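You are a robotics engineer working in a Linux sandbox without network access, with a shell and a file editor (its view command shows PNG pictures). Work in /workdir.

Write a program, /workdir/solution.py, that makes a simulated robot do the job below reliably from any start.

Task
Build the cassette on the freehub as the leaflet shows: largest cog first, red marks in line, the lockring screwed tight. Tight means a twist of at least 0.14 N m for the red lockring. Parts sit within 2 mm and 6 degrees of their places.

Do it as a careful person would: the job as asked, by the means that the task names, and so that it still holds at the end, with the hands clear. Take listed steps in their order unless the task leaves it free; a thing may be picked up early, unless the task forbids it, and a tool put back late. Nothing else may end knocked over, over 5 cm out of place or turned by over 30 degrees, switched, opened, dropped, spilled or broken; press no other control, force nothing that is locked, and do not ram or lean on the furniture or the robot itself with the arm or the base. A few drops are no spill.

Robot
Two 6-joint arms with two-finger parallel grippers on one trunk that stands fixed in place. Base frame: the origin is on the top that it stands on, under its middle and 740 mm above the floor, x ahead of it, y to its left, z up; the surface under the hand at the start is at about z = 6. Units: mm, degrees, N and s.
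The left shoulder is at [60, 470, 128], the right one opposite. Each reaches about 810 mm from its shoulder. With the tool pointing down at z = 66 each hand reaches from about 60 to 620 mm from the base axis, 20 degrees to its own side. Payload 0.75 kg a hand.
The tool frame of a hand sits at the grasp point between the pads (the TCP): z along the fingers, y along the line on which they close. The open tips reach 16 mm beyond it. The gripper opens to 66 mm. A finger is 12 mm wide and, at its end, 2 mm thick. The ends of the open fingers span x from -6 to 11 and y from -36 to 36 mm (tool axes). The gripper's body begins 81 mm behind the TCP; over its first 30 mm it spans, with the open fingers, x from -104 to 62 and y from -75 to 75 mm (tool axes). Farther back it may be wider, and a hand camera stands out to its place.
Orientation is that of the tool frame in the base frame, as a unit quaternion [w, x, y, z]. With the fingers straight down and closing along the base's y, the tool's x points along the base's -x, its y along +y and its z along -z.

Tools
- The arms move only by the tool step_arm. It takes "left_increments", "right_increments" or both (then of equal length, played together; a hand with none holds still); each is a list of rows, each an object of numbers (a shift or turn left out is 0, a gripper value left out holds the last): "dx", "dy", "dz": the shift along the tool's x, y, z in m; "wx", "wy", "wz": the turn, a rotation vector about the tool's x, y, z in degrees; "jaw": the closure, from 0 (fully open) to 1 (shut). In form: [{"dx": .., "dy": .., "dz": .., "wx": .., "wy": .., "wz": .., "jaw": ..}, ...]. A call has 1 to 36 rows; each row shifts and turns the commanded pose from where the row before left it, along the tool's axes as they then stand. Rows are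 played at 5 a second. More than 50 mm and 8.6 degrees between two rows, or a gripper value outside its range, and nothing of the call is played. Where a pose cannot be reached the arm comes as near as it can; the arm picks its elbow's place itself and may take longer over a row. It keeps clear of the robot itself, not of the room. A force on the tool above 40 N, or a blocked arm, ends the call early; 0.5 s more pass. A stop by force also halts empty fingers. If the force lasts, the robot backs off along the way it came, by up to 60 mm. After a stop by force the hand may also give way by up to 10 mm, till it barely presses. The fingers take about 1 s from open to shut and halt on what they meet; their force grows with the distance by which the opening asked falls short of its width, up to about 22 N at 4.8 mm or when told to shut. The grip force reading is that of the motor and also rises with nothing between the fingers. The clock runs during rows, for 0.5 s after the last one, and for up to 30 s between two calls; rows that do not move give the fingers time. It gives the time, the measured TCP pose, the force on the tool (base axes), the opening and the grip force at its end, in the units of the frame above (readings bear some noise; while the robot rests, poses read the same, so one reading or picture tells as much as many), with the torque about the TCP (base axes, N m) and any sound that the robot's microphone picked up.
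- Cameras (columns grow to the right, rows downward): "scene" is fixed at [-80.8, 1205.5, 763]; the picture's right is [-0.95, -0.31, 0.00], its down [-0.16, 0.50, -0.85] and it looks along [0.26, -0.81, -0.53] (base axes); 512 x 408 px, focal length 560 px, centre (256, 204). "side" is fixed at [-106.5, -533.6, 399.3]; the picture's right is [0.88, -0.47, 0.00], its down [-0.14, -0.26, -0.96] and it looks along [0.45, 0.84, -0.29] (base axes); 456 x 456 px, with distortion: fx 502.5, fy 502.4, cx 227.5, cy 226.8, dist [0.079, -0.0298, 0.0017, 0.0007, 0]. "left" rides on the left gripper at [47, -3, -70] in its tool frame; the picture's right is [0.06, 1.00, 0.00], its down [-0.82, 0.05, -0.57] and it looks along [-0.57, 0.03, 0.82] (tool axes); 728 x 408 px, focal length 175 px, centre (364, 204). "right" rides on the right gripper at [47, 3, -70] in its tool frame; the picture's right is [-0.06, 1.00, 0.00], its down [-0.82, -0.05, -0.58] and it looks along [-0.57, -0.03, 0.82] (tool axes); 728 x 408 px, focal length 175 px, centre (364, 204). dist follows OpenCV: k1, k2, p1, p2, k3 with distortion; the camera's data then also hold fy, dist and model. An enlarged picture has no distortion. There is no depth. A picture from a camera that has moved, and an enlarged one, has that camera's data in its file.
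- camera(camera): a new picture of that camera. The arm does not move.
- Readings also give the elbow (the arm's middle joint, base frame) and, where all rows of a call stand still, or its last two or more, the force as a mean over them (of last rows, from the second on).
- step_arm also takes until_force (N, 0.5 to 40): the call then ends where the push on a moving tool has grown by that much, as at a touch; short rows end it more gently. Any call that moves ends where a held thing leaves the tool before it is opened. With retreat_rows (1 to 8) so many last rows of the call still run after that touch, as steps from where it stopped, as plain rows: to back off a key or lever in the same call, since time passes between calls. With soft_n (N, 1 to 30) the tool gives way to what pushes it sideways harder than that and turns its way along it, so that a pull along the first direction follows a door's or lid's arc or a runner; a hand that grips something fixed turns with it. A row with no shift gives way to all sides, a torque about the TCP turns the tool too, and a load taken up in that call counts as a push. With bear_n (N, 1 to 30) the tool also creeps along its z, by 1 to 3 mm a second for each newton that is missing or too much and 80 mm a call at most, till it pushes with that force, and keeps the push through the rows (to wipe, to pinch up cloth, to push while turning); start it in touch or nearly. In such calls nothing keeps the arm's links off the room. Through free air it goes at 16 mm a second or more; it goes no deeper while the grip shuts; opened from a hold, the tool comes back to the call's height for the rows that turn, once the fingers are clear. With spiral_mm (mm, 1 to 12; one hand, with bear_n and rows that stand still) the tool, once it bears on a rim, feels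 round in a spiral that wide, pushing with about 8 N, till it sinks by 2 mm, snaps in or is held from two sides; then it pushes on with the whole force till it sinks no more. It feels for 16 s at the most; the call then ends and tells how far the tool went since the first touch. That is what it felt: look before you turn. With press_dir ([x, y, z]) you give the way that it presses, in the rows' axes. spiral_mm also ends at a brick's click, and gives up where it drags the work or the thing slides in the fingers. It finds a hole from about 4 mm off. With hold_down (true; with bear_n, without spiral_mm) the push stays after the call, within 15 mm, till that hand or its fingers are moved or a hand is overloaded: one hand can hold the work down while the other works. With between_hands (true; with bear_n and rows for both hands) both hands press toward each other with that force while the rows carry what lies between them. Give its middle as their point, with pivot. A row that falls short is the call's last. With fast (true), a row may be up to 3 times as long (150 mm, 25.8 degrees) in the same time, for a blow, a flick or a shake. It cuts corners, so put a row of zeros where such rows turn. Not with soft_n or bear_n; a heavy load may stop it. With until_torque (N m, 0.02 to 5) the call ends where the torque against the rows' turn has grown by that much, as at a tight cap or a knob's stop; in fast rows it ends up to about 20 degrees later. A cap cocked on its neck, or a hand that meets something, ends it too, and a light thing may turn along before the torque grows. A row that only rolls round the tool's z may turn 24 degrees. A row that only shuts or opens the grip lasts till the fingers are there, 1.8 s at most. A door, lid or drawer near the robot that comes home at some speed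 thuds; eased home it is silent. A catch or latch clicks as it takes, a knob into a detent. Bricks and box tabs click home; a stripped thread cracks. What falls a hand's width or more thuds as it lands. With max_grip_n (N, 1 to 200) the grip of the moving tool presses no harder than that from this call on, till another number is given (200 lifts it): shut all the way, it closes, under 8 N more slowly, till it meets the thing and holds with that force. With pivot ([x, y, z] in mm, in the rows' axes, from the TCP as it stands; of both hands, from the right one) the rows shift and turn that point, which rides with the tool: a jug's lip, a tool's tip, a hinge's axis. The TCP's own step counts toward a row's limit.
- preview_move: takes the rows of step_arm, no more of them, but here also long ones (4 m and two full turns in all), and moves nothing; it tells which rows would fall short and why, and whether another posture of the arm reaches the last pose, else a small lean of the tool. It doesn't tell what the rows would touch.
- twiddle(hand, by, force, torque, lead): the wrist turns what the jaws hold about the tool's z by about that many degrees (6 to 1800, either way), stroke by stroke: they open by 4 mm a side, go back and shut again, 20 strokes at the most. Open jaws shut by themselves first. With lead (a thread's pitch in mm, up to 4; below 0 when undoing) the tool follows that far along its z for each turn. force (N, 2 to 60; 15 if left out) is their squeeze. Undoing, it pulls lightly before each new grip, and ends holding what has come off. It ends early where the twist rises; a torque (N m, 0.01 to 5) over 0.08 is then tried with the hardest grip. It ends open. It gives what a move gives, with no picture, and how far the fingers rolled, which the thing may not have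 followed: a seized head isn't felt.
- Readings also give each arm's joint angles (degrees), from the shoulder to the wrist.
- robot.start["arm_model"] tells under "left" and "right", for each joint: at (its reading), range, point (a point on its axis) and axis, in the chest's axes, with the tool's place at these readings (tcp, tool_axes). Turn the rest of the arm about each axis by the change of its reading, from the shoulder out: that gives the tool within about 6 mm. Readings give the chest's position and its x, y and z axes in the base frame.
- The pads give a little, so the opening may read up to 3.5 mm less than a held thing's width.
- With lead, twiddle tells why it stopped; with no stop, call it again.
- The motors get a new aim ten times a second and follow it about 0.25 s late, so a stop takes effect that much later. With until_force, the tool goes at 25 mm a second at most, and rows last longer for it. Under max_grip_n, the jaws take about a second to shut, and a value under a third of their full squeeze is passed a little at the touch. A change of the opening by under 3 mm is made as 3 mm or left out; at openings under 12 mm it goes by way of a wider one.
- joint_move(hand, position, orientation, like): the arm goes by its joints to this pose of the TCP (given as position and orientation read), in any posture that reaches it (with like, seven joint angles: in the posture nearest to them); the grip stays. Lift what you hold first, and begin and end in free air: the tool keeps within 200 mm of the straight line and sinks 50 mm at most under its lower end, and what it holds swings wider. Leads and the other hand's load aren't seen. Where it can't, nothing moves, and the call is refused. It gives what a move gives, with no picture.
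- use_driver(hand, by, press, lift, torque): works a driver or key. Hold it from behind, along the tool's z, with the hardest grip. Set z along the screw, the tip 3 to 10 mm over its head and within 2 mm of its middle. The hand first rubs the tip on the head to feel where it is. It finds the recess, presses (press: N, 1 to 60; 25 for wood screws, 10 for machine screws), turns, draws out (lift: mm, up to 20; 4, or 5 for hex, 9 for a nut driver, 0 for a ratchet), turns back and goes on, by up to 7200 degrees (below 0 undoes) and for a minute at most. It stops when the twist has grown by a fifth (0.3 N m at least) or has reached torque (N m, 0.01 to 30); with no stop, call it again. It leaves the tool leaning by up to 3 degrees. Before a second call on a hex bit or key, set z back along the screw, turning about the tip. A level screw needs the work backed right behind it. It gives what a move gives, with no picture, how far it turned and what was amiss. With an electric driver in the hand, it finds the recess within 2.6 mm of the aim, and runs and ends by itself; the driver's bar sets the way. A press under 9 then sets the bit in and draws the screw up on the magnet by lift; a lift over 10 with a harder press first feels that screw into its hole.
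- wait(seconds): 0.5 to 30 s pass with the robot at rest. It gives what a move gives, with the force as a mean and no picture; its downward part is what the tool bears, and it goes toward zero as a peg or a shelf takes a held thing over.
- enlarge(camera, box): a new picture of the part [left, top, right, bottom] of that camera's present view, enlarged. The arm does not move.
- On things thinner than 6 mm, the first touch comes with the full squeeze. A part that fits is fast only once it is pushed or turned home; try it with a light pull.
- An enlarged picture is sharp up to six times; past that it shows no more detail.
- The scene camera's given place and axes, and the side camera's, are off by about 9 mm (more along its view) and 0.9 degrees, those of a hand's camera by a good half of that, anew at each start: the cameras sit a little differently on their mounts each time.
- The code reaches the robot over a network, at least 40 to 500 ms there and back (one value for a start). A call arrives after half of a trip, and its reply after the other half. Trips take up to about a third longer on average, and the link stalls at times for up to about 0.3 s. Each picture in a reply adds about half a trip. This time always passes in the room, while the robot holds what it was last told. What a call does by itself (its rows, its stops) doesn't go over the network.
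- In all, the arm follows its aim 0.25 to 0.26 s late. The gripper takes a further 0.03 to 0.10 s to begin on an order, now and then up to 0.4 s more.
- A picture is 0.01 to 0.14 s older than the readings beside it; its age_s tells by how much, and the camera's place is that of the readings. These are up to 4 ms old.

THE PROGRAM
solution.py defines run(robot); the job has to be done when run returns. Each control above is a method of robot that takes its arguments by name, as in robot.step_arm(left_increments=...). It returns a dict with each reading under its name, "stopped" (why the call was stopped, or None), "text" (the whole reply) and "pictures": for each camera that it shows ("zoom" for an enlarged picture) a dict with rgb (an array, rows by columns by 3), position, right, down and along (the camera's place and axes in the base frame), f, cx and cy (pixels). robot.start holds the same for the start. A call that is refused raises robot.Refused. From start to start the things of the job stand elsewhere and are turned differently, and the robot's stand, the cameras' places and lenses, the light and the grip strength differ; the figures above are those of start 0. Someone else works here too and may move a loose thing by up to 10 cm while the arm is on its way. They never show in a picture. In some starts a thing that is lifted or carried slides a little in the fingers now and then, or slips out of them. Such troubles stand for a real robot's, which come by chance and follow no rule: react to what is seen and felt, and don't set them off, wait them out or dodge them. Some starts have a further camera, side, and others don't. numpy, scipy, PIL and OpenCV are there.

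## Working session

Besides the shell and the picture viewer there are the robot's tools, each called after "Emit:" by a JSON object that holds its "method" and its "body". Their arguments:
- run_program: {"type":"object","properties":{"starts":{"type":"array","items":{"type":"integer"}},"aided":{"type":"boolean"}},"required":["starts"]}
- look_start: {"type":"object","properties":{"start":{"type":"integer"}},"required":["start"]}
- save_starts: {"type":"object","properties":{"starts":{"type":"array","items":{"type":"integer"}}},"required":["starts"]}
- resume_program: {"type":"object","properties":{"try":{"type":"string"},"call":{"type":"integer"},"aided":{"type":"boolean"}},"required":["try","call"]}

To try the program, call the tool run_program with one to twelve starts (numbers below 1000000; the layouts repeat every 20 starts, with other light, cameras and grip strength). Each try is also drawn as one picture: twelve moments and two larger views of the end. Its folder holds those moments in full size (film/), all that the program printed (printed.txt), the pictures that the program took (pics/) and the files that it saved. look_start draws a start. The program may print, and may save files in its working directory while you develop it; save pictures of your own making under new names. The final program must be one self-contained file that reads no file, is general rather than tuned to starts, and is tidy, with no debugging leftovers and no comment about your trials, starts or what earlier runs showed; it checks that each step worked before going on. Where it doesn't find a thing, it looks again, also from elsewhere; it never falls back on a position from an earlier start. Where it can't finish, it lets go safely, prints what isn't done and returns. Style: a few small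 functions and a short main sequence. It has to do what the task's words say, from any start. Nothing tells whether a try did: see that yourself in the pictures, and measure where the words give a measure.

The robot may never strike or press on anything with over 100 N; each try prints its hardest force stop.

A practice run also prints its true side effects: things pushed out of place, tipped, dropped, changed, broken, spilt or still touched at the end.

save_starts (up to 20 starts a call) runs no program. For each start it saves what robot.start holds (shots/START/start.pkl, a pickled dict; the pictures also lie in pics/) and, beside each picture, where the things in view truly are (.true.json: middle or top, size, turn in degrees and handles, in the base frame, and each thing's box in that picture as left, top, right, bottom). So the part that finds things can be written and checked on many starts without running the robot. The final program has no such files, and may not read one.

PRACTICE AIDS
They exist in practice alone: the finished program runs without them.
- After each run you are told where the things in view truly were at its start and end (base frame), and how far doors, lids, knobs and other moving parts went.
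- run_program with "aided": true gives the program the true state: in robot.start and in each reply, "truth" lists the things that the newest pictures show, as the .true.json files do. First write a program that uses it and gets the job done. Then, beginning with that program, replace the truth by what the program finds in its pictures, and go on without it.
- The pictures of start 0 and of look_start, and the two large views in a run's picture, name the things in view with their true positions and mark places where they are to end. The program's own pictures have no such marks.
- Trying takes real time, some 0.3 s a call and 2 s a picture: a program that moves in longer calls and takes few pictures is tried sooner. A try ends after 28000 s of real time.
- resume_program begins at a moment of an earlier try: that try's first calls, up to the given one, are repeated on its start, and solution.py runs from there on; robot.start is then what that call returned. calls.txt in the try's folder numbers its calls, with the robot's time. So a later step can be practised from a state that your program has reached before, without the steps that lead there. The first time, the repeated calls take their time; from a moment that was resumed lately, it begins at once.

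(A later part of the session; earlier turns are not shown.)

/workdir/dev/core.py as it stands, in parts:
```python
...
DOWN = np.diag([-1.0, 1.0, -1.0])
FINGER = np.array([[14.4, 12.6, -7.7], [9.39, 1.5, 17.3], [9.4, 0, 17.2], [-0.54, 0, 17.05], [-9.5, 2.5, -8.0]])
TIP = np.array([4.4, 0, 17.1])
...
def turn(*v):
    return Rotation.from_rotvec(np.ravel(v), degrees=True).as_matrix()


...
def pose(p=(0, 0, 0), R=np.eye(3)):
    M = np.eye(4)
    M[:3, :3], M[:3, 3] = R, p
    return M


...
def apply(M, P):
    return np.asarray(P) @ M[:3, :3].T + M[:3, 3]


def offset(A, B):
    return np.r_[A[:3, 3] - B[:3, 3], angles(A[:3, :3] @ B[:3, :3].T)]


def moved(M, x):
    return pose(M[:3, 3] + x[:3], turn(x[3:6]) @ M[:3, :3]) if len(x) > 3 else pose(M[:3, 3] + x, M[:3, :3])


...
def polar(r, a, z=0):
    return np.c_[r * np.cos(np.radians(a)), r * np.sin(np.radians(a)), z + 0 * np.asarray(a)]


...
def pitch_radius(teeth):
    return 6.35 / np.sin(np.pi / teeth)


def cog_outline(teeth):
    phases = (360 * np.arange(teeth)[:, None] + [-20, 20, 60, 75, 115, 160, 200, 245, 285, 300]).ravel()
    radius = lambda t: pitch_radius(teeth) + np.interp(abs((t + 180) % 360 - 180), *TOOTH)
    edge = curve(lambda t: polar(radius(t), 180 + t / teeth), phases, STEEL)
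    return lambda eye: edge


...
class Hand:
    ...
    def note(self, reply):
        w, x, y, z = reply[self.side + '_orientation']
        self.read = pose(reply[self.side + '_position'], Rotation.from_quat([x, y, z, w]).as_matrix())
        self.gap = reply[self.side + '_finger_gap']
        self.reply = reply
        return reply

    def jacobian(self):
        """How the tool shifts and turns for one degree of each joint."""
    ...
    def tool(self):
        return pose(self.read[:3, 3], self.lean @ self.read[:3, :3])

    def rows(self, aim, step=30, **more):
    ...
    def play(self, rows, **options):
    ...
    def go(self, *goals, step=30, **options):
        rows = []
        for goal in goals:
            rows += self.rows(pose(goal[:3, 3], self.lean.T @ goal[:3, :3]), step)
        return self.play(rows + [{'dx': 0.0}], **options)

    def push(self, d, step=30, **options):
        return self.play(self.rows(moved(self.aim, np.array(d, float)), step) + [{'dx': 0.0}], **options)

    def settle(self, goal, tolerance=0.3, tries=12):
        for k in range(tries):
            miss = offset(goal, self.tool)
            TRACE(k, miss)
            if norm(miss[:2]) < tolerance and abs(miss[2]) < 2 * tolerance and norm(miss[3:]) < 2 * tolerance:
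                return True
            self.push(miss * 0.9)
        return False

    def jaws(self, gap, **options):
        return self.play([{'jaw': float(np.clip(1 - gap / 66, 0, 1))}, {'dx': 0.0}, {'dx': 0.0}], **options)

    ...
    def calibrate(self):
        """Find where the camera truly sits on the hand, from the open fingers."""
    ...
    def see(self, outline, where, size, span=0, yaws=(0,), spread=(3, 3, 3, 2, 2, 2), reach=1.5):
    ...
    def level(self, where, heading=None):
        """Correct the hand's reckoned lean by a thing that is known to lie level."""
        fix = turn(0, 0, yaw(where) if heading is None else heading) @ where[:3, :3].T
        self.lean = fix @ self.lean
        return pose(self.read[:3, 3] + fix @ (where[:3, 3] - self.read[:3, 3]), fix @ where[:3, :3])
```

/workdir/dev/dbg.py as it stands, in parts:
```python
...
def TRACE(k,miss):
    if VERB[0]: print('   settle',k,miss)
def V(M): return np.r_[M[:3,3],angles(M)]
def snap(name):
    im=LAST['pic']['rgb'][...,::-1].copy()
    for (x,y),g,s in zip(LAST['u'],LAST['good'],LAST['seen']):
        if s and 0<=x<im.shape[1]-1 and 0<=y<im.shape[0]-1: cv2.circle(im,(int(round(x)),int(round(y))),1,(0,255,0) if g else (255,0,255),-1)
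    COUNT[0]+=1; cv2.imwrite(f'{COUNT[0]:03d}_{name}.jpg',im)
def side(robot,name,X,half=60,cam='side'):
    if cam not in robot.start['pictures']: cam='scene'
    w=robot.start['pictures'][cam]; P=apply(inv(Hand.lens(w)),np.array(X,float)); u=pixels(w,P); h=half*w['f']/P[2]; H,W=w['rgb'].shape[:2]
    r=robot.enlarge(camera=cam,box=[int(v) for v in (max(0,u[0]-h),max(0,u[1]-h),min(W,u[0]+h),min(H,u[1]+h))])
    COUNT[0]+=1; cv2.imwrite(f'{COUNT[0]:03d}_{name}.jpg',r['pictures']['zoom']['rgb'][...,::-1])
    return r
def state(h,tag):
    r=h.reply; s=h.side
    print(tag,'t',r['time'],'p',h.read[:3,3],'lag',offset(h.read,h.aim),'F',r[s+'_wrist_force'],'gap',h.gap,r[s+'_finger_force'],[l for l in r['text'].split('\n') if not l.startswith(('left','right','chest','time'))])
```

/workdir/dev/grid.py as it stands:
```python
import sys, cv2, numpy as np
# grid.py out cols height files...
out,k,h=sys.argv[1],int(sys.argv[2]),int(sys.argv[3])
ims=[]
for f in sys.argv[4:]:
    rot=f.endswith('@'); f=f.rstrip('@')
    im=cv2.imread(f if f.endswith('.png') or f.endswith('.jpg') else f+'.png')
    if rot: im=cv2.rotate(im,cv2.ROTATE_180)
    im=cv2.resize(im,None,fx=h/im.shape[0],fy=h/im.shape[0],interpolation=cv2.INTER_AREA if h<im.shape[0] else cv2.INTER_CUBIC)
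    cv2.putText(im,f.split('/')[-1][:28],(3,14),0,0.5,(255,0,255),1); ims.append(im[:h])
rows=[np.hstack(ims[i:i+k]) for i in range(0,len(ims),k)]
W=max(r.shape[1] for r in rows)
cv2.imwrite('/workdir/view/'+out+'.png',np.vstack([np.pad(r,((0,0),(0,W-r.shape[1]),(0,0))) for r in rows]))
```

Emit:
{"method": "run_program", "body": {"starts": [0]}}

```text
start 0: the program ran to its end; ended at 201 s after 93 calls; force stops 0; side effects: none; picture: runs/009_start0/film.png
truly, at the start (base frame, mm): gold base shim middle [295.0, 30.0, 21.0], turned -90.0 degrees; nineteen-tooth cog middle [245.0, 355.0, 21.0], turned -98.0 degrees; black cog spacer middle [225.0, 100.0, 21.0], turned -90.0 degrees; eighteen-tooth cog middle [455.0, 145.0, 21.0], turned -91.0 degrees; black cog spacer middle [225.0, 30.0, 21.0], turned -90.0 degrees; seventeen-tooth cog middle [350.0, 465.0, 21.0], turned -84.0 degrees; black cog spacer middle [225.0, -40.0, 21.0], turned -90.0 degrees; sixteen-tooth cog middle [455.0, 355.0, 21.0], turned -94.0 degrees; black cog spacer middle [295.0, 100.0, 21.0], turned -90.0 degrees; fifteen-tooth cog middle [455.0, 45.0, 21.0], turned -87.0 degrees; black cog spacer middle [295.0, -40.0, 21.0], turned -90.0 degrees; fourteen-tooth cog middle [455.0, 465.0, 21.0], turned -97.0 degrees; black cog spacer middle [365.0, 100.0, 21.0], turned -90.0 degrees; thirteen-tooth cog middle [245.0, 465.0, 21.0], turned -90.0 degrees; black cog spacer middle [365.0, 30.0, 21.0], turned -90.0 degrees; twelve-tooth cog middle [350.0, 355.0, 21.0], turned -83.0 degrees
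truly, at the end (base frame, mm): gold base shim middle [295.0, 30.0, 21.0], turned -90.0 degrees; nineteen-tooth cog middle [245.0, 355.0, 21.0], turned -98.0 degrees; black cog spacer middle [225.0, 100.0, 21.0], turned -90.0 degrees; eighteen-tooth cog middle [455.0, 145.0, 21.0], turned -91.0 degrees; black cog spacer middle [225.0, 30.0, 21.0], turned -90.0 degrees; seventeen-tooth cog middle [350.0, 465.0, 21.0], turned -84.0 degrees; black cog spacer middle [225.0, -40.0, 21.0], turned -90.0 degrees; sixteen-tooth cog middle [455.0, 355.0, 21.0], turned -94.0 degrees; black cog spacer middle [295.0, 100.0, 21.0], turned -90.0 degrees; fifteen-tooth cog middle [455.0, 45.0, 21.0], turned -87.0 degrees; black cog spacer middle [295.0, -40.0, 21.0], turned -90.0 degrees; fourteen-tooth cog middle [455.0, 465.0, 21.0], turned -97.0 degrees; black cog spacer middle [365.0, 100.0, 21.0], turned -90.0 degrees; thirteen-tooth cog middle [245.0, 465.0, 21.0], turned -90.0 degrees; black cog spacer middle [365.0, 30.0, 21.0], turned -90.0 degrees; twelve-tooth cog middle [350.0, 355.0, 21.0], turned -83.0 degrees
-0.   -6.26 -4.83  0.   -0.03 -0.  ]]
big [-16.23   2.06   6.01  -0.34   1.48   0.65]
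[ 4.42 -0.98  2.75] [0.12 0.02 0.45] [ 1.52 -0.08  1.35] [-0.38 -1.08 -0.95] [-0.88  0.02 -0.75]
[ 1.2  -0.52  0.58] [0.6  0.68 1.18] [-1.3  -0.92 -1.22] [-0.3  -0.02  0.48] [0.4  1.38 0.28]
small [-12.42   2.24   4.97  -0.29   1.15   0.63]
[-0.76 -0.72 -0.14] [ 0.64  0.28 -0.14] [-0.46 -0.82 -0.34] [-0.26  1.08  0.66] [-0.16  0.28 -0.54]
[ 0.01 -0.7  -0.18] [ 0.31 -1.   -0.28] [ 0.91  0.8  -0.58] [ 0.01 -0.    1.22] [-0.29 -0.4   1.12]
slow [-16.23   2.06   6.01  -0.34   1.48   0.65]
[ 0.04  1.1  -1.72] [1.54 0.2  0.38] [ 0.04  0.   -0.62] [-0.26  0.5  -0.22] [ 0.64  0.6  -0.02]
[ 0.25 -0.32 -0.05] [ 0.75  0.58 -0.55] [-0.85 -0.32  0.35] [0.15 0.78 0.25] [ 0.85  0.58 -0.25]
[455, 100, 60]
[[-6.55 -0.76 -3.09 -2.38 -2.52  0.  ]
 [-6.84  0.73  2.96 -2.48  2.41  0.  ]
 [-0.   -9.47 -5.21 -0.01 -0.04 -0.  ]]
big [-16.02  -3.11  12.42  -0.45   1.54   0.31]
[ 3.6  -2.56  3.67] [-0.5   0.74 -0.33] [-0.6   0.04 -0.03] [ 0.3  -1.66  0.37] [0.2  0.34 1.07]
[-0.15  0.72 -0.42] [-0.65  0.42 -0.42] [ 0.85 -1.38 -0.02] [ 0.15  0.62 -0.02] [ 0.05 -0.78 -0.02]
small [-11.96  -1.64  10.21  -0.38   1.19   0.37]
[0.29 0.1  0.08] [-0.61  0.5   0.08] [-0.41 -0.5  -0.02] [ 0.29 -1.8   2.28] [ 1.29  1.   -0.72]
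[-1.51  0.21 -1.1 ] [1.29 0.21 2.8 ] [-0.91 -0.89 -2.2 ] [ 0.59  0.11 -1.3 ] [-0.61  0.71 -0.1 ]
slow [-16.02  -3.11  12.42  -0.45   1.54   0.31]
[ 0.43  0.63 -0.89] [ 0.53 -0.87  1.21] [-0.27  0.83 -1.39] [-0.27  0.03  1.11] [ 0.13 -0.17 -0.49]
[ 0.73  0.25 -1.04] [-0.67 -1.05  0.96] [0.53 0.05 0.56] [ 0.13 -0.05 -1.04] [0.73 0.05 0.26]
[245, 400, 60]
[[-1.27 -0.99 -5.85 -1.07 -3.24  0.  ]
 [-3.16  0.39  2.33 -2.72  1.28  0.  ]
 [-0.   -3.41 -4.45  0.01 -0.04 -0.  ]]
big [-14.38  -1.99   0.34  -0.81   1.19   0.85]
[ 5.62 -0.26  3.1 ] [-0.48  0.84  0.1 ] [ 1.12 -0.16  0.1 ] [-0.28 -0.56  0.5 ] [-0.78 -0.36 -0.4 ]
[0.55 0.73 0.33] [-1.65 -0.47  0.43] [ 1.15  0.23 -0.47] [ 0.65  0.53 -0.47] [0.25 0.43 0.13]
small [-11.34  -1.15   0.32  -0.65   0.91   0.79]
[-1.13 -0.97 -0.65] [0.67 0.33 0.15] [-0.63 -0.47  0.05] [-0.33  0.43  0.45] [ 0.07  0.03 -0.65]
[ 0.44  0.06 -0.16] [-0.66  0.36  1.04] [ 1.04 -0.44 -0.26] [ 0.54 -0.44 -0.26] [-0.26 -0.84  0.14]
slow [-14.38  -1.99   0.34  -0.81   1.19   0.85]
[-0.4   1.7  -0.08] [-0.7  -0.6  -0.68] [ 0.4  -0.3   0.32] [ 0.3  -0.4  -0.78] [0.7  0.7  0.52]
[-1.26  0.36 -0.65] [-0.06 -0.54  0.35] [0.94 0.56 0.15] [ 0.64  0.66 -1.45] [-0.86  0.96 -0.75]
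```

```bash
cd /workdir && python - <<'E'
s=open('dev/core.py').read()
a=s.index("    def settle("); b=s.index("    def jaws(")
s=s[:a]+'''    def settle(self, goal, tolerance=0.4, tries=12, height=1.0):
        """Come to rest on a pose in spite of the joints' friction, by pulling each joint just hard enough."""
        for k in range(tries):
            miss = offset(goal, self.tool)
            TRACE(k, miss)
            if norm(miss[:2]) < tolerance and abs(miss[2]) < height and norm(miss[3:]) < 1:
                return True
            J = self.jacobian()
            need, pull = np.linalg.solve(J, miss), np.linalg.solve(J, offset(self.aim, self.read))
            way = np.sign(need)
            least = SAG + way * FRICTION + need
            pull = np.where(abs(need) < 0.06, pull, way * np.maximum(way * least, way * pull + 0.5 * abs(need)))
            self.play(self.rows(moved(self.read, J @ pull)) + [{'dx': 0.0}])
        return False

'''+s[b:]
s=s.replace("TOOTH =","SAG, FRICTION = np.array([[0, -0.3, 0.1, 0.1, -0.15, 0], [0.05, 0.45, 0.22, 0.15, 0.1, 0.05]])\nTOOTH =")
open('dev/core.py','w').write(s)
E
cat > dev/e8.py <<'E'
HUBBOX=np.vstack([polar(48,np.arange(0,360,30),5),polar(22,np.arange(0,360,30),70)])
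def travel(L,goal,z=125):
    L.go(pose([*L.read[:2,3],max(z,L.read[2,3])],L.tool[:3,:3]),pose([*goal[:2,3],z],goal[:3,:3]),goal)
def run(robot):
    L=Hand(robot,'left')
    print('cal',L.calibrate())
    def inh(W): return V(inv(L.tool@pose(FINGER[2],DOWN))@W)
    VERB[0]=1
    for N,c,a,off,yw in [(19,[245,355],-8,23.5,10),(18,[455,145],-1,21.5,10),(17,[350,465],6,17.7,0),(16,[455,355],-4,14.5,0)]:
        W=pose([*c,21.8],turn(0,0,a)); out=cog_outline(N); R=pitch_radius(N)+1.5
        def grip(W,up): return W@pose(R=turn(0,0,yw))@pose([off,0,up],DOWN)@pose(-FINGER[2])
        travel(L,grip(W,20))
        W,q=L.see(out,W,R,span=10,yaws=(-4,0,4)); W=L.level(W)
        L.settle(grip(W,4),.7); W,q=L.see(out,W,R); W=L.level(W)
        L.settle(grip(W,0),.7,3);L.settle(grip(W,-4.5),.4)
        W,q=L.see(out,W,R,span=2); snap('cog'); print(N,'before',inh(W),q)
        for f in (3,8):
            L.jaws(0,max_grip_n=f); L.note(robot.wait(seconds=1))
            W,q=L.see(out,W,R,span=3,yaws=(-4,0,4)); print(N,f,'after',inh(W),round(q,2),'gap',L.gap,L.reply['left_finger_force'])
        snap('cog')
        H=inv(L.tool)@W
        for up in (6,8):
            L.push([0,0,up],step=2); state(L,'up')
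            W,q=L.see(out,L.tool@H,R,span=3,spread=(3,3,3,6,6,3),reach=3); print('up',inh(W),q); H=inv(L.tool)@W
        snap('cog')
        side(robot,'s',[*c,35])
        for f in (8,14,22):
            L.jaws(0,max_grip_n=f); L.note(robot.wait(seconds=5))
            W,q=L.see(out,L.tool@H,R,span=3,spread=(3,3,3,6,6,3),reach=3); print('wait',f,inh(W),q,L.gap,L.reply['left_finger_force']); H=inv(L.tool)@W
        snap('cog')
        L.push([0,0,-14],step=4); L.jaws(66); L.push([0,0,60])
E
cat dev/core.py dev/dbg.py dev/e8.py > solution.py
```

```text
(no output)
```

Emit:
{"method": "run_program", "body": {"starts": [0]}}

```text
start 0: the program ran to its end; ended at 225 s after 166 calls; force stops 0; side effects: none; picture: runs/010_start0/film.png
truly, at the start (base frame, mm): gold base shim middle [295.0, 30.0, 21.0], turned -90.0 degrees; nineteen-tooth cog middle [245.0, 355.0, 21.0], turned -98.0 degrees; black cog spacer middle [225.0, 100.0, 21.0], turned -90.0 degrees; eighteen-tooth cog middle [455.0, 145.0, 21.0], turned -91.0 degrees; black cog spacer middle [225.0, 30.0, 21.0], turned -90.0 degrees; seventeen-tooth cog middle [350.0, 465.0, 21.0], turned -84.0 degrees; black cog spacer middle [225.0, -40.0, 21.0], turned -90.0 degrees; sixteen-tooth cog middle [455.0, 355.0, 21.0], turned -94.0 degrees; black cog spacer middle [295.0, 100.0, 21.0], turned -90.0 degrees; fifteen-tooth cog middle [455.0, 45.0, 21.0], turned -87.0 degrees; black cog spacer middle [295.0, -40.0, 21.0], turned -90.0 degrees; fourteen-tooth cog middle [455.0, 465.0, 21.0], turned -97.0 degrees; black cog spacer middle [365.0, 100.0, 21.0], turned -90.0 degrees; thirteen-tooth cog middle [245.0, 465.0, 21.0], turned -90.0 degrees; black cog spacer middle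 [365.0, 30.0, 21.0], turned -90.0 degrees; twelve-tooth cog middle [350.0, 355.0, 21.0], turned -83.0 degrees
truly, at the end (base frame, mm): gold base shim middle [295.0, 30.0, 21.0], turned -90.0 degrees; nineteen-tooth cog middle [226.0, 353.0, 19.0], turned -65.0 degrees; black cog spacer middle [225.0, 100.0, 21.0], turned -90.0 degrees; eighteen-tooth cog middle [441.0, 132.0, 20.0], turned -43.0 degrees; black cog spacer middle [225.0, 30.0, 21.0], turned -90.0 degrees; seventeen-tooth cog middle [330.0, 459.0, 19.0], turned -62.0 degrees; black cog spacer middle [225.0, -40.0, 21.0], turned -90.0 degrees; sixteen-tooth cog middle [436.0, 354.0, 19.0], turned -81.0 degrees; black cog spacer middle [295.0, 100.0, 21.0], turned -90.0 degrees; fifteen-tooth cog middle [455.0, 45.0, 21.0], turned -87.0 degrees; black cog spacer middle [295.0, -40.0, 21.0], turned -90.0 degrees; fourteen-tooth cog middle [455.0, 465.0, 21.0], turned -97.0 degrees; black cog spacer middle [365.0, 100.0, 21.0], turned -90.0 degrees; thirteen-tooth cog middle [245.0, 465.0, 21.0], turned -90.0 degrees; black cog spacer middle [365.0, 30.0, 21.0], turned -90.0 degrees; twelve-tooth cog middle [350.0, 355.0, 21.0], turned -83.0 degrees
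4 -3.2  -0.82  0.13  0.09] F [7.3, 0.0, -4.9] gap 61.9 6.4 []
up [-19.24  -0.08   3.48   0.13  -2.71   0.2 ] 0.9567901234567902
STOP stopped in row 6 (left hand): the held thing left the tool; the commanded pose is now the measured one
up t 143.9 p [373.8 465.7  42.4] lag [0. 0. 0. 0. 0. 0.] F [4.0, 0.3, 1.3] gap 39.6 0.1 ['stopped in row 6 (left hand): the held thing left the tool; the commanded pose is now the measured one']
up [-16.2    0.13   4.34   0.42  -0.69   0.16] 0.08391608391608392
wait 8 [-16.19   1.59   3.32   2.05  -2.25  -0.69] 0.06015037593984962 0.0 17.3
wait 14 [-15.22   0.97   2.17   0.94  -1.83   0.15] 0.06015037593984962 0.0 17.3
wait 22 [-16.27   1.42   2.05  -0.81  -1.71   1.59] 0.08148148148148149 0.0 17.1
   settle 0 [ -2.68   0.54 -18.61   0.07   0.44   2.45]
   settle 1 [ 0.93 -0.56 -1.24 -0.11  0.1   0.06]
   settle 2 [ 1.53 -0.46  1.26 -0.23 -0.35 -0.06]
   settle 3 [ 0.03  0.14  1.16 -0.11  0.1  -0.05]
   settle 4 [-0.17  0.14  0.96  0.    0.1   0.07]
   settle 0 [-0.03  0.09 -3.26  0.1   0.19  0.1 ]
   settle 1 [-2.34  1.   -2.05  0.29  0.61  0.05]
   settle 2 [ 0.86 -1.5   0.75 -0.06  0.04  0.04]
   settle 0 [ 1.96 -1.8  -2.85 -0.18 -0.3  -0.08]
   settle 1 [-0.14 -0.5  -1.25  0.06 -0.19 -0.19]
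   settle 2 [-1.24 -1.6   0.35 -0.28  0.28 -0.31]
   settle 3 [ 0.46 -0.8   1.45 -0.06 -0.07 -0.08]
   settle 4 [ 1.66 -0.9   1.55 -0.18 -0.41 -0.09]
   settle 5 [ 0.26 -0.4  -0.15 -0.06 -0.07  0.03]
   settle 6 [ 0.06 -0.3  -0.45 -0.06 -0.07  0.03]
16 before [-14.49   0.01   4.42  -0.    -0.05  -0.14] 0.9225806451612903
16 3 after [-16.07  -0.06   3.84   0.09  -0.91  -0.12] 0.95 gap 60.3 2.9
16 8 after [-19.86  -0.3    3.78   0.18  -0.73  -4.35] 0.91 gap 55.4 6.8
up t 196.3 p [480.7 355.9  38.5] lag [ 1.1   3.97 -9.38  0.62  0.48  0.29] F [7.4, -1.2, -6.9] gap 55.2 6.2 []
up [-20.19  -0.32   2.66   0.37  -4.22  -4.89] 0.948051948051948
STOP stopped in row 2 (left hand): the held thing left the tool; the commanded pose is now the measured one
up t 197.9 p [477.1 355.3  39.6] lag [0. 0. 0. 0. 0. 0.] F [0.0, 0.0, 0.5] gap 37.5 0.0 ['stopped in row 2 (left hand): the held thing left the tool; the commanded pose is now the measured one']
up [-24.09  -1.45   1.83   0.01  -3.72  -4.77] 0.10204081632653061
wait 8 [-24.85   0.69   1.6   -1.99  -2.29  -4.58] 0.09420289855072464 0.0 6.2
wait 14 [-27.64   4.76   1.32  -2.46  -4.48  -4.96] 0.06206896551724138 0.0 6.0
wait 22 [-27.65   4.84   1.48  -4.12  -4.6   -4.71] 0.06206896551724138 0.0 5.5
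```

```bash
cd /workdir && cut -c1-170 runs/010_start0/printed.txt | head -120; ls runs/010_start0/*.jpg | head -30; python dev/grid.py a 5 220 runs/010_start0/0*.jpg
```

```text
cal 0.9425287356321839
   settle 0 [ -5.09   5.21 -19.41  -0.08   2.9    3.32]
   settle 1 [-1.23  2.93 -2.98  0.53  0.24  0.16]
   settle 2 [-1.63  0.23 -0.28  0.42  0.35 -0.18]
   settle 3 [ 0.07  0.23  0.22 -0.04  0.22 -0.31]
   settle 0 [ 0.75 -0.01 -3.25  0.07  0.22 -0.3 ]
   settle 1 [ 0.35  0.78 -1.25  0.18 -0.    0.31]
   settle 2 [-0.35  0.18 -0.35 -0.05  0.1  -0.15]
   settle 0 [-0.35  0.18 -4.85 -0.05  0.1  -0.15]
   settle 1 [-0.65  1.08 -1.55  0.29  0.23 -0.03]
   settle 2 [-0.05  0.48 -0.15  0.29  0.23 -0.03]
   settle 3 [ 0.85 -0.22 -0.15  0.19 -0.12 -0.04]
   settle 4 [ 0.65 -0.12 -0.25  0.19 -0.12 -0.04]
   settle 5 [-0.65 -0.12  0.45  0.06  0.22 -0.04]
   settle 6 [-0.55 -0.62  0.45 -0.28  0.09 -0.27]
   settle 7 [-0.35  1.38 -0.75  0.17  0.11  0.19]
   settle 8 [-0.25  0.68 -0.55  0.18  0.11  0.08]
   settle 9 [-0.15  0.58 -0.45  0.18 -0.   -0.04]
   settle 10 [-0.05  0.38 -0.45  0.18 -0.   -0.04]
19 before [-24.82  -0.48   4.17   0.09   0.07 -11.26] 0.9891304347826086
19 3 after [-25.82  -0.08   4.29   0.24  -0.1  -10.38] 0.97 gap 62.6 2.7
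19 8 after [-26.19  -0.1    4.28   0.24  -0.23  -9.86] 0.97 gap 61.6 6.4
up t 28.3 p [276.6 359.7  39.1] lag [ 2.73 -0.73  0.05 -0.09 -0.24  0.74] F [6.6, -1.1, -7.2] gap 61.4 7.0 []
up [-26.46  -0.26   1.97   0.71  -5.42  -9.39] 0.956989247311828
STOP stopped in row 2 (left hand): the held thing left the tool; the commanded pose is now the measured one
up t 30.4 p [274.2 359.5  40.9] lag [0. 0. 0. 0. 0. 0.] F [1.2, 0.0, -0.6] gap 36.1 0.1 ['stopped in row 2 (left hand): the held thing left the tool; the commanded pose i
up [-30.58  -2.39   1.7   -0.23  -7.75  -9.39] 0.11046511627906977
wait 8 [-32.1    0.63   1.93  -0.07  -7.8  -10.24] 0.06060606060606061 0.0 16.9
wait 14 [-34.94   2.83   0.96  -2.16  -6.45  -8.43] 0.09580838323353294 0.0 17.2
wait 22 [-34.78   2.57   0.88  -4.62  -3.13  -8.47] 0.10365853658536585 0.0 17.5
   settle 0 [ -1.19   4.38 -16.95   0.05   0.22   2.31]
   settle 1 [ 1.3   0.96  0.9   0.13 -0.13  0.2 ]
   settle 2 [ 1.9   0.06  1.7  -0.07 -0.38 -0.03]
   settle 3 [ 0.1  -0.74  0.8  -0.19 -0.28 -0.28]
   settle 4 [-0.1  -1.14  0.8  -0.19 -0.28 -0.28]
   settle 5 [-0.3  -0.94  0.8  -0.2  -0.28  0.08]
   settle 6 [-1.8  -0.94  1.8  -0.13  0.19  0.08]
   settle 7 [ 0.6  -0.14  1.8  -0.21 -0.16  0.08]
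   settle 8 [ 1.1  -0.64  1.7  -0.43 -0.3   0.07]
   settle 9 [ 1.5   0.36  1.5  -0.2  -0.28 -0.04]
   settle 10 [-0.    0.56  1.1   0.13 -0.13 -0.03]
   settle 11 [-0.3  -0.14  0.8  -0.11 -0.04  0.08]
   settle 0 [-0.16 -0.27 -3.22  0.07 -0.01  0.18]
   settle 1 [-0.27 -0.64  0.7   0.09  0.07 -0.04]
   settle 0 [-0.27 -0.64 -3.8   0.09  0.07 -0.04]
   settle 1 [-1.07 -0.24  0.7  -0.02  0.06 -0.28]
   settle 2 [ 0.23 -0.84  0.7  -0.09 -0.3  -0.29]
   settle 3 [ 0.33 -1.34  0.6  -0.33 -0.32 -0.05]
   settle 4 [ 0.23 -0.64  0.5  -0.23 -0.19 -0.05]
   settle 5 [-0.07  0.56  2.7   0.21  0.08 -0.15]
   settle 6 [-0.17  0.16 -0.7  -0.12 -0.18  0.18]
18 before [-21.35   0.08   3.65  -0.1   -0.12  -9.76] 0.9217877094972067
18 3 after [-24.88  -0.2    3.58  -0.03  -0.18  -8.93] 0.94 gap 59.1 1.5
18 8 after [-32.81  -0.15   2.06   0.72  -3.1  -12.39] 0.96 gap 41.4 3.1
STOP stopped in row 3 (left hand): the held thing left the tool; the commanded pose is now the measured one
up t 89.1 p [485.9 153.7  39.8] lag [0. 0. 0. 0. 0. 0.] F [1.9, -1.0, 0.6] gap 12.7 0.3 ['stopped in row 3 (left hand): the held thing left the tool; the commanded pose i
up [-30.47   2.57   2.67   2.31  -2.88 -11.24] 0.05063291139240506
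up t 91.2 p [484.9 154.2  41.2] lag [-1.    0.5  -6.6   0.18  0.48 -0.  ] F [-2.7, 2.2, -3.8] gap 0.0 12.8 []
up [-30.02   4.31   3.59   1.49  -4.17 -11.53] 0.08074534161490683
wait 8 [-27.27   3.43   3.96  -0.16  -7.41 -10.86] 0.0784313725490196 0.0 12.3
wait 14 [-27.67   3.63   4.21  -0.44  -9.45 -10.99] 0.06493506493506493 0.0 12.4
wait 22 [-27.83   3.74   4.18   1.06 -10.54 -10.83] 0.09740259740259741 0.0 12.3
   settle 0 [ -3.83   1.36 -18.12  -0.01   0.12   2.98]
   settle 1 [-0.47  3.51 -1.01  1.09  0.47  0.3 ]
   settle 2 [-0.67  3.31 -0.81  1.09  0.59 -0.04]
   settle 3 [-0.27  1.11 -0.01  0.42  0.3   0.18]
   settle 4 [-0.37 -0.59  0.29 -0.03  0.27 -0.29]
   settle 0 [ 0.21 -0.56 -3.77  0.03  0.27 -0.24]
   settle 1 [-2.49 -1.11 -0.7  -0.18  0.61  0.72]
   settle 2 [-0.09  2.39  0.9   0.9   0.24 -0.19]
   settle 0 [ 0.01  2.29 -3.5   0.78  0.23 -0.19]
   settle 1 [-0.49  0.59 -1.3   0.34  0.08 -0.31]
   settle 2 [-0.49  0.09 -0.6   0.2   0.3   0.04]
   settle 3 [-0.29 -0.11 -0.5   0.2   0.3   0.04]
17 before [-17.86   0.31   4.01   0.28   0.18   0.43] 0.9349112426035503
17 3 after [-19.06  -0.07   4.32   0.13   0.16   0.19] 0.94 gap 62.1 3.8
17 8 after [-19.18  -0.08   4.37   0.17   0.17   0.19] 0.95 gap 61.9 6.2
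up t 141.3 p [375.4 467.4  36.3] lag [ 0.1  -0.94 -3.2  -0.82  0.13  0.09] F [7.3, 0.0, -4.9] gap 61.9 6.4 []
up [-19.24  -0.08   3.48   0.13  -2.71   0.2 ] 0.9567901234567902
STOP stopped in row 6 (left hand): the held thing left the tool; the commanded pose is now the measured one
up t 143.9 p [373.8 465.7  42.4] lag [0. 0. 0. 0. 0. 0.] F [4.0, 0.3, 1.3] gap 39.6 0.1 ['stopped in row 6 (left hand): the held thing left the tool; the commanded pose i
up [-16.2    0.13   4.34   0.42  -0.69   0.16] 0.08391608391608392
wait 8 [-16.19   1.59   3.32   2.05  -2.25  -0.69] 0.06015037593984962 0.0 17.3
wait 14 [-15.22   0.97   2.17   0.94  -1.83   0.15] 0.06015037593984962 0.0 17.3
wait 22 [-16.27   1.42   2.05  -0.81  -1.71   1.59] 0.08148148148148149 0.0 17.1
   settle 0 [ -2.68   0.54 -18.61   0.07   0.44   2.45]
   settle 1 [ 0.93 -0.56 -1.24 -0.11  0.1   0.06]
   settle 2 [ 1.53 -0.46  1.26 -0.23 -0.35 -0.06]
   settle 3 [ 0.03  0.14  1.16 -0.11  0.1  -0.05]
   settle 4 [-0.17  0.14  0.96  0.    0.1   0.07]
   settle 0 [-0.03  0.09 -3.26  0.1   0.19  0.1 ]
   settle 1 [-2.34  1.   -2.05  0.29  0.61  0.05]
   settle 2 [ 0.86 -1.5   0.75 -0.06  0.04  0.04]
   settle 0 [ 1.96 -1.8  -2.85 -0.18 -0.3  -0.08]
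   settle 1 [-0.14 -0.5  -1.25  0.06 -0.19 -0.19]
   settle 2 [-1.24 -1.6   0.35 -0.28  0.28 -0.31]
   settle 3 [ 0.46 -0.8   1.45 -0.06 -0.07 -0.08]
   settle 4 [ 1.66 -0.9   1.55 -0.18 -0.41 -0.09]
   settle 5 [ 0.26 -0.4  -0.15 -0.06 -0.07  0.03]
   settle 6 [ 0.06 -0.3  -0.45 -0.06 -0.07  0.03]
16 before [-14.49   0.01   4.42  -0.    -0.05  -0.14] 0.9225806451612903
16 3 after [-16.07  -0.06   3.84   0.09  -0.91  -0.12] 0.95 gap 60.3 2.9
16 8 after [-19.86  -0.3    3.78   0.18  -0.73  -4.35] 0.91 gap 55.4 6.8
up t 196.3 p [480.7 355.9  38.5] lag [ 1.1   3.97 -9.38  0.62  0.48  0.29] F [7.4, -1.2, -6.9] gap 55.2 6.2 []
up [-20.19  -0.32   2.66   0.37  -4.22  -4.89] 0.948051948051948
STOP stopped in row 2 (left hand): the held thing left the tool; the commanded pose is now the measured one
up t 197.9 p [477.1 355.3  39.6] lag [0. 0. 0. 0. 0. 0.] F [0.0, 0.0, 0.5] gap 37.5 0.0 ['stopped in row 2 (left hand): the held thing left the tool; the commanded pose i
up [-24.09  -1.45   1.83   0.01  -3.72  -4.77] 0.10204081632653061
wait 8 [-24.85   0.69   1.6   -1.99  -2.29  -4.58] 0.09420289855072464 0.0 6.2
wait 14 [-27.64   4.76   1.32  -2.46  -4.48  -4.96] 0.06206896551724138 0.0 6.0
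wait 22 [-27.65   4.84   1.48  -4.12  -4.6   -4.71] 0.06206896551724138 0.0 5.5
runs/010_start0/001_cog.jpg
runs/010_start0/002_cog.jpg
runs/010_start0/003_cog.jpg
runs/010_start0/004_s.jpg
runs/010_start0/005_cog.jpg
runs/010_start0/006_cog.jpg
runs/010_start0/007_cog.jpg
runs/010_start0/008_cog.jpg
runs/010_start0/009_s.jpg
runs/010_start0/010_cog.jpg
runs/010_start0/011_cog.jpg
runs/010_start0/012_cog.jpg
runs/010_start0/013_cog.jpg
runs/010_start0/014_s.jpg
runs/010_start0/015_cog.jpg
runs/010_start0/016_cog.jpg
runs/010_start0/017_cog.jpg
runs/010_start0/018_cog.jpg
runs/010_start0/019_s.jpg
runs/010_start0/020_cog.jpg
```

View /workdir/view/a.png

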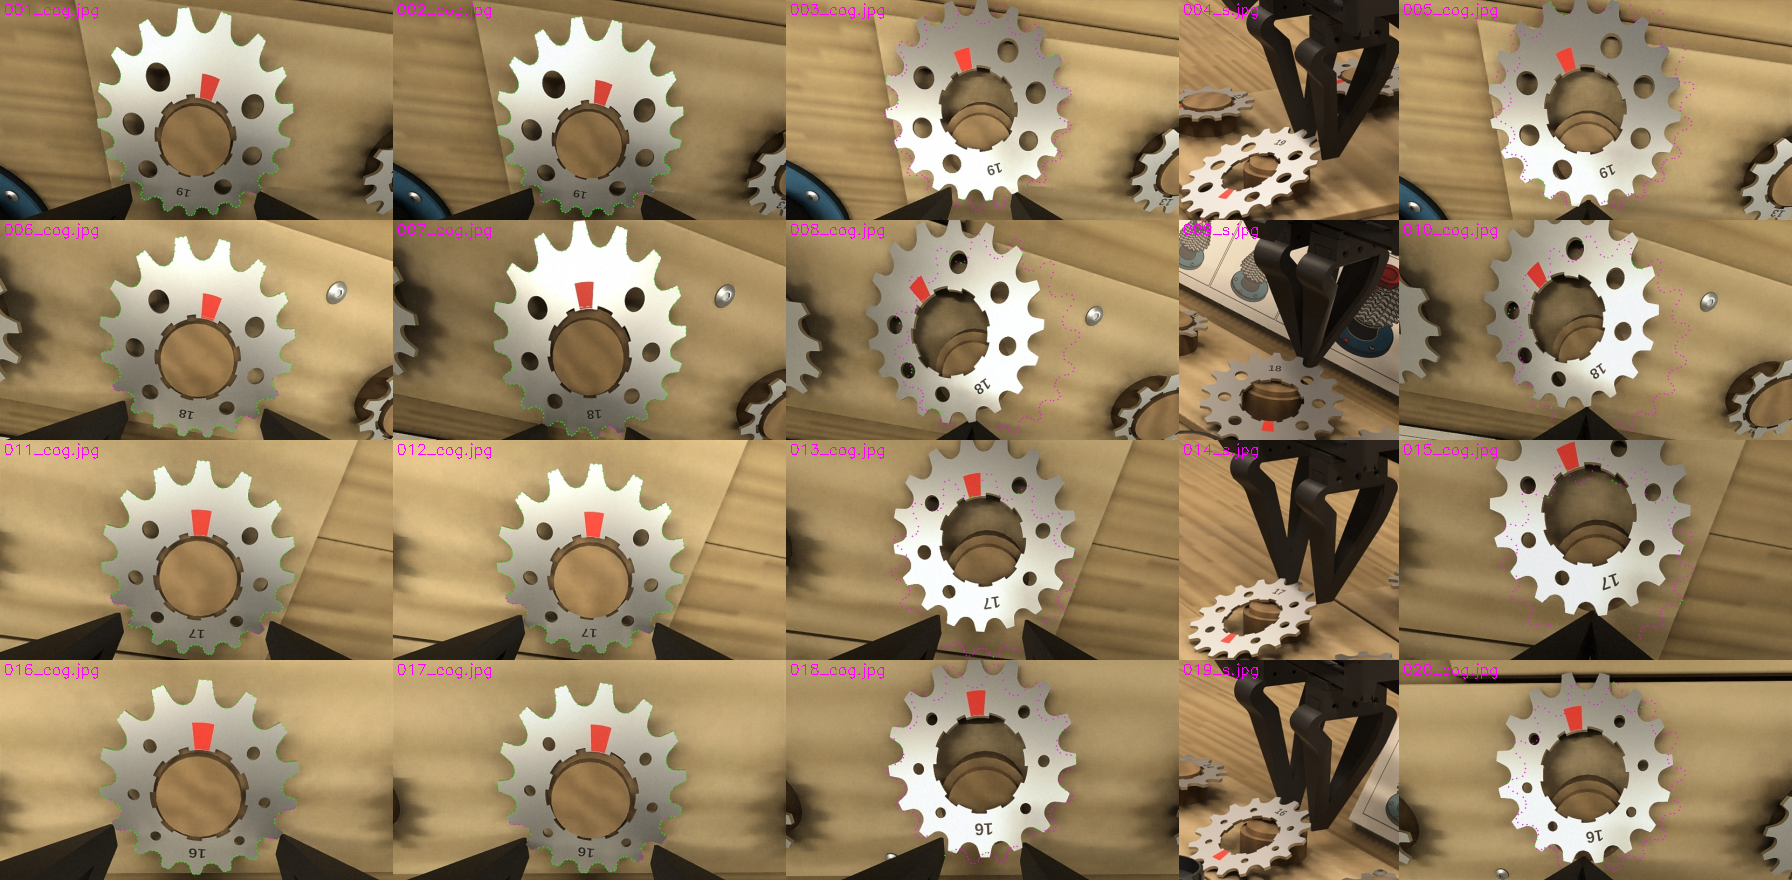

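```bash
cd /workdir
cat >> dev/dbg.py <<'E'
HUBBOX=np.vstack([polar(48,np.arange(0,360,30),5),polar(22,np.arange(0,360,30),70)])
def travel(L,goal,z=125):
    L.go(pose([*L.read[:2,3],max(z,L.read[2,3])],L.tool[:3,:3]),pose([*goal[:2,3],z],goal[:3,:3]),goal)
E
cat > dev/e9.py <<'E'
def run(robot):
    L=Hand(robot,'left')
    print('cal',L.calibrate())
    def inh(W): return V(inv(L.tool@pose(TIP,DOWN))@W)
    travel(L,pose([325,215,130],DOWN))
    hub,q=L.see(hub_outline,pose([310,215,0]),HUBBOX,span=18,reach=4,spread=(5,5,5,3,3,4))
    hub=L.level(hub,0)
    hub,q=L.see(hub_outline,hub,HUBBOX); print('hub',V(hub),q); lean=L.lean.copy()
    for N,c,a,sd in [(19,[245,355],-8,1),(17,[350,465],6,1),(16,[455,355],-4,-1),(18,[455,145],-1,-1)]:
        W=pose([*c,21.8],turn(0,0,a)); out=cog_outline(N); R=pitch_radius(N)+1.5
        travel(L,W@pose([0,0,30],DOWN)@pose(-TIP))
        W,q=L.see(out,W,R,span=10,yaws=(-4,0,4)); W=L.level(W)
        L.jaws(60)
        def pry(up): return W@pose([0,sd*(R+2),-1.8+up],turn(-20*sd,0,0)@DOWN)@pose(-TIP-[0,sd*30,-10])
        L.go(pry(25)); L.settle(pry(15),1,4)
        W,q=L.see(out,W,R,span=4); W=L.level(W); snap('cog'); print(N,'tilted',q)
        L.settle(pry(7),.8,4); L.settle(pry(0),.6,8)
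        W,q=L.see(out,W,R,span=2); W0=W; side(robot,'s',[*c,25]); print('down',offset(pry(0),L.tool))
        L.jaws(46,max_grip_n=3); L.note(robot.wait(seconds=1)); state(L,'pressed')
        for k in range(4):
            W,q=L.see(out,W,R,span=7,spread=(3,3,3,6,6,4),reach=3); print(k,V(inv(W0)@W),round(q,2),L.gap,L.reply['left_finger_force'],(L.read[:3,3]))
            L.push([0,0,5 if k==0 else 2.5],step=1.5)
        W,q=L.see(out,W,R,span=7,spread=(3,3,3,6,6,4),reach=3); print(V(inv(W0)@W),round(q,2),L.gap,L.reply['left_finger_force'],(L.read[:3,3])); snap('cog')
        side(robot,'s',[*c,25])
        L.jaws(66); L.push([0,0,20]); 
        wall=(R+16)/2
        def grip(up): return pose(apply(W,[0,sd*wall,0])*[1,1,0]+[0,0,W0[2,3]+up],W0[:3,:3]@DOWN)@pose(-TIP)
        L.go(grip(20)); L.jaws(R-16+12); L.settle(grip(10),1,4)
        W,q=L.see(out,W,R,span=5,spread=(3,3,3,6,6,4),reach=3); print('free',V(inv(W0)@W),round(q,2)); snap('cog')
        L.settle(grip(4),.8,4); L.settle(grip(.3),.8,8,.5); print('down',offset(grip(0),L.tool))
        L.jaws(0,max_grip_n=200); state(L,'shut')
        W,q=L.see(out,W,R,span=5,spread=(3,3,3,6,6,4),reach=3); print('held',inh(W),round(q,2)); H=inv(L.tool)@W
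        L.push([0,0,25],step=4); state(L,'up')
        W,q=L.see(out,L.tool@H,R,span=5,spread=(3,3,3,6,6,4),reach=3); print('lifted',inh(W),round(q,2)); H=inv(L.tool)@W; snap('cog')
        side(robot,'s',[*c,40])
        if q<.5: L.jaws(66); continue
        L.lean=lean
        def over(up): return hub@pose([0,0,73.8+up])@inv(H)
        travel(L,over(20))
        W,q=L.see(out,L.tool@H,R,span=3); print('carried',inh(W),round(q,2)); H=inv(L.tool)@W
        L.settle(over(8),.6,6); L.settle(over(3.5),.35,14,.7)
        W,q=L.see(out,L.tool@H,R); print('over',V(inv(hub)@W),round(q,2)); snap('over')
        side(robot,'s',[310,215,65])
        L.jaws(L.gap+10); L.push([0,0,10]); 
        W,q=L.see(out,hub@pose([0,0,36]),R+8,span=3,yaws=(-6,-3,0,3,6),reach=4,spread=(3,3,6,3,3,4)); print('dropped',V(inv(hub)@W),round(q,2)); snap('dropped')
        side(robot,'s',[310,215,55]); L.jaws(66)
E
cat dev/core.py dev/dbg.py dev/e9.py > solution.py
```

```text
(no output)
```

Emit:
{"method": "run_program", "body": {"starts": [0]}}

```text
start 0: the program ran to its end; ended at 253 s after 251 calls; force stops 0; side effects: none; picture: runs/011_start0/film.png
truly, at the start (base frame, mm): gold base shim middle [295.0, 30.0, 21.0], turned -90.0 degrees; nineteen-tooth cog middle [245.0, 355.0, 21.0], turned -98.0 degrees; black cog spacer middle [225.0, 100.0, 21.0], turned -90.0 degrees; eighteen-tooth cog middle [455.0, 145.0, 21.0], turned -91.0 degrees; black cog spacer middle [225.0, 30.0, 21.0], turned -90.0 degrees; seventeen-tooth cog middle [350.0, 465.0, 21.0], turned -84.0 degrees; black cog spacer middle [225.0, -40.0, 21.0], turned -90.0 degrees; sixteen-tooth cog middle [455.0, 355.0, 21.0], turned -94.0 degrees; black cog spacer middle [295.0, 100.0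, 21.0], turned -90.0 degrees; fifteen-tooth cog middle [455.0, 45.0, 21.0], turned -87.0 degrees; black cog spacer middle [295.0, -40.0, 21.0], turned -90.0 degrees; fourteen-tooth cog middle [455.0, 465.0, 21.0], turned -97.0 degrees; black cog spacer middle [365.0, 100.0, 21.0], turned -90.0 degrees; thirteen-tooth cog middle [245.0, 465.0, 21.0], turned -90.0 degrees; black cog spacer middle [365.0, 30.0, 21.0], turned -90.0 degrees; twelve-tooth cog middle [350.0, 355.0, 21.0], turned -83.0 degrees
truly, at the end (base frame, mm): gold base shim middle [295.0, 30.0, 21.0], turned -90.0 degrees; nineteen-tooth cog middle [241.0, 333.0, 19.0], turned -99.0 degrees; black cog spacer middle [225.0, 100.0, 21.0], turned -90.0 degrees; eighteen-tooth cog middle [310.0, 215.0, 37.0], turned -90.0 degrees; black cog spacer middle [225.0, 30.0, 21.0], turned -90.0 degrees; seventeen-tooth cog middle [351.0, 454.0, 20.0], turned -82.0 degrees; black cog spacer middle [225.0, -40.0, 21.0], turned -90.0 degrees; sixteen-tooth cog middle [310.0, 215.0, 35.0], turned -90.0 degrees; black cog spacer middle [295.0, 100.0, 21.0], turned -90.0 degrees; fifteen-tooth cog middle [455.0, 45.0, 21.0], turned -87.0 degrees; black cog spacer middle [295.0, -40.0, 21.0], turned -90.0 degrees; fourteen-tooth cog middle [455.0, 465.0, 21.0], turned -97.0 degrees; black cog spacer middle [365.0, 100.0, 21.0], turned -90.0 degrees; thirteen-tooth cog middle [245.0, 465.0, 21.0], turned -90.0 degrees; black cog spacer middle [365.0, 30.0, 21.0], turned -90.0 degrees; twelve-tooth cog middle [350.0, 355.0, 21.0], turned -83.0 degrees
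4 -31.32  -2.45  13.97   2.16   2.95] 0.2
up t 101.0 p [344.2 485.   58.5] lag [-3.53 -1.37 -5.84 -0.38  1.05  0.11] F [1.1, -0.1, -8.5] gap 0.0 16.4 []
lifted [  0.04 -32.04  -2.31  14.91   3.03   2.73] 0.07
16 tilted 0.9936708860759493
down [-0.02  0.8  -0.27  0.41 -0.18  0.14]
pressed t 118.1 p [455.2 346.   36.5] lag [ 0.31 -2.74  1.26 -0.24 -0.09  0.01] F [0.6, -0.5, 2.7] gap 47.1 0.6 []
0 [-0.23  1.14 -0.05 -0.38 -0.11 -0.19] 0.98 47.1 0.6 [455.05 345.73  36.36]
1 [-0.17  1.54  0.67 -1.77 -0.07 -3.08] 0.98 47.4 0.2 [453.   346.41  37.3 ]
2 [-0.05  1.3   0.85 -2.46 -0.25 -3.99] 0.96 47.4 0.4 [452.6  346.18  37.8 ]
3 [-0.24  1.6   1.47 -4.01 -0.17 -4.29] 0.96 47.4 0.4 [452.28 346.42  39.3 ]
[-0.11  1.66  1.46 -5.03 -0.88 -5.15] 0.99 47.4 0.6 [451.94 346.51  39.88]
free [ 0.44  0.08  1.37 -5.97  0.09 -5.48] 0.98
down [ 0.13 -0.56 -0.28 -0.01 -0.18 -0.05]
shut t 147.3 p [454.  334.3  39.8] lag [-1.33  1.99  0.63  0.33  0.47  0.23] F [-10.4, 4.3, 1.9] gap 17.0 21.7 []
held [ 0.23 21.14  0.43 -5.86 -1.17 -4.12] 0.13
up t 149.9 p [451.3 332.5  52.6] lag [ -4.03   0.19 -11.57   0.79   1.73  -0.12] F [1.1, 0.0, -7.2] gap 17.0 22.6 []
lifted [-0.14 24.17  1.37 -5.17 -4.41  1.2 ] 0.96
carried [-0.22 24.14  1.31 -5.03 -4.27  1.42] 0.92
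over [-0.44 -0.2  76.96 -0.02 -0.17 -0.01] 0.99
dropped [-0.22 -0.34 39.52  0.38 -0.1   0.39] 0.85
18 tilted 1.0
down [-1.49  2.   -3.67  0.32  0.28  0.41]
pressed t 206.3 p [458.  132.6  42.3] lag [-1.03 -2.95 -7.28  0.61  0.74 -0.39] F [5.7, -6.0, -1.3] gap 47.6 0.5 []
0 [-0.24  1.03  0.68 -1.02 -0.06 -1.3 ] 0.99 47.6 0.5 [457.74 132.2   42.44]
1 [-0.04  1.38  0.96 -3.02 -0.02 -3.21] 0.99 47.6 1.5 [456.26 132.61  43.66]
2 [ 0.3   3.16  1.29 -8.31  1.04 -1.3 ] 1.0 47.1 0.1 [458.02 133.92  48.03]
3 [ 0.15  3.48  0.83 -8.93 -0.54 -1.55] 1.0 47.1 0.0 [457.91 134.15  48.03]
[ -0.02   4.06   1.26 -11.57  -0.69  -2.04] 1.0 47.1 0.2 [457.17 134.75  50.93]
free [ -0.19   3.81   0.63 -11.79  -0.06  -2.09] 1.0
down [-0.5  -0.26 -0.13 -0.14  0.17  0.  ]
shut t 236.1 p [457.6 127.3  41.5] lag [ 0.41 -0.59 -8.37  0.71  0.52 -0.04] F [11.1, -8.5, 0.3] gap 20.9 22.1 []
held [ -0.34  25.85   0.34 -10.07  -0.38  -0.3 ] 1.0
up t 238.5 p [455.5 129.7  57.1] lag [ -1.69   1.81 -17.77   1.5    1.45  -0.05] F [0.9, -1.4, -7.1] gap 20.7 22.0 []
lifted [ -0.41  25.86   0.21 -10.29  -0.37  -0.18] 1.0
carried [ -0.5   25.85   0.13 -10.32  -0.36  -0.04] 0.93
over [ 0.13 -0.26 76.93 -0.01 -0.01 -0.17] 0.94
dropped [ 0.04  0.19 40.86  0.42 -0.47  0.06] 0.84
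```

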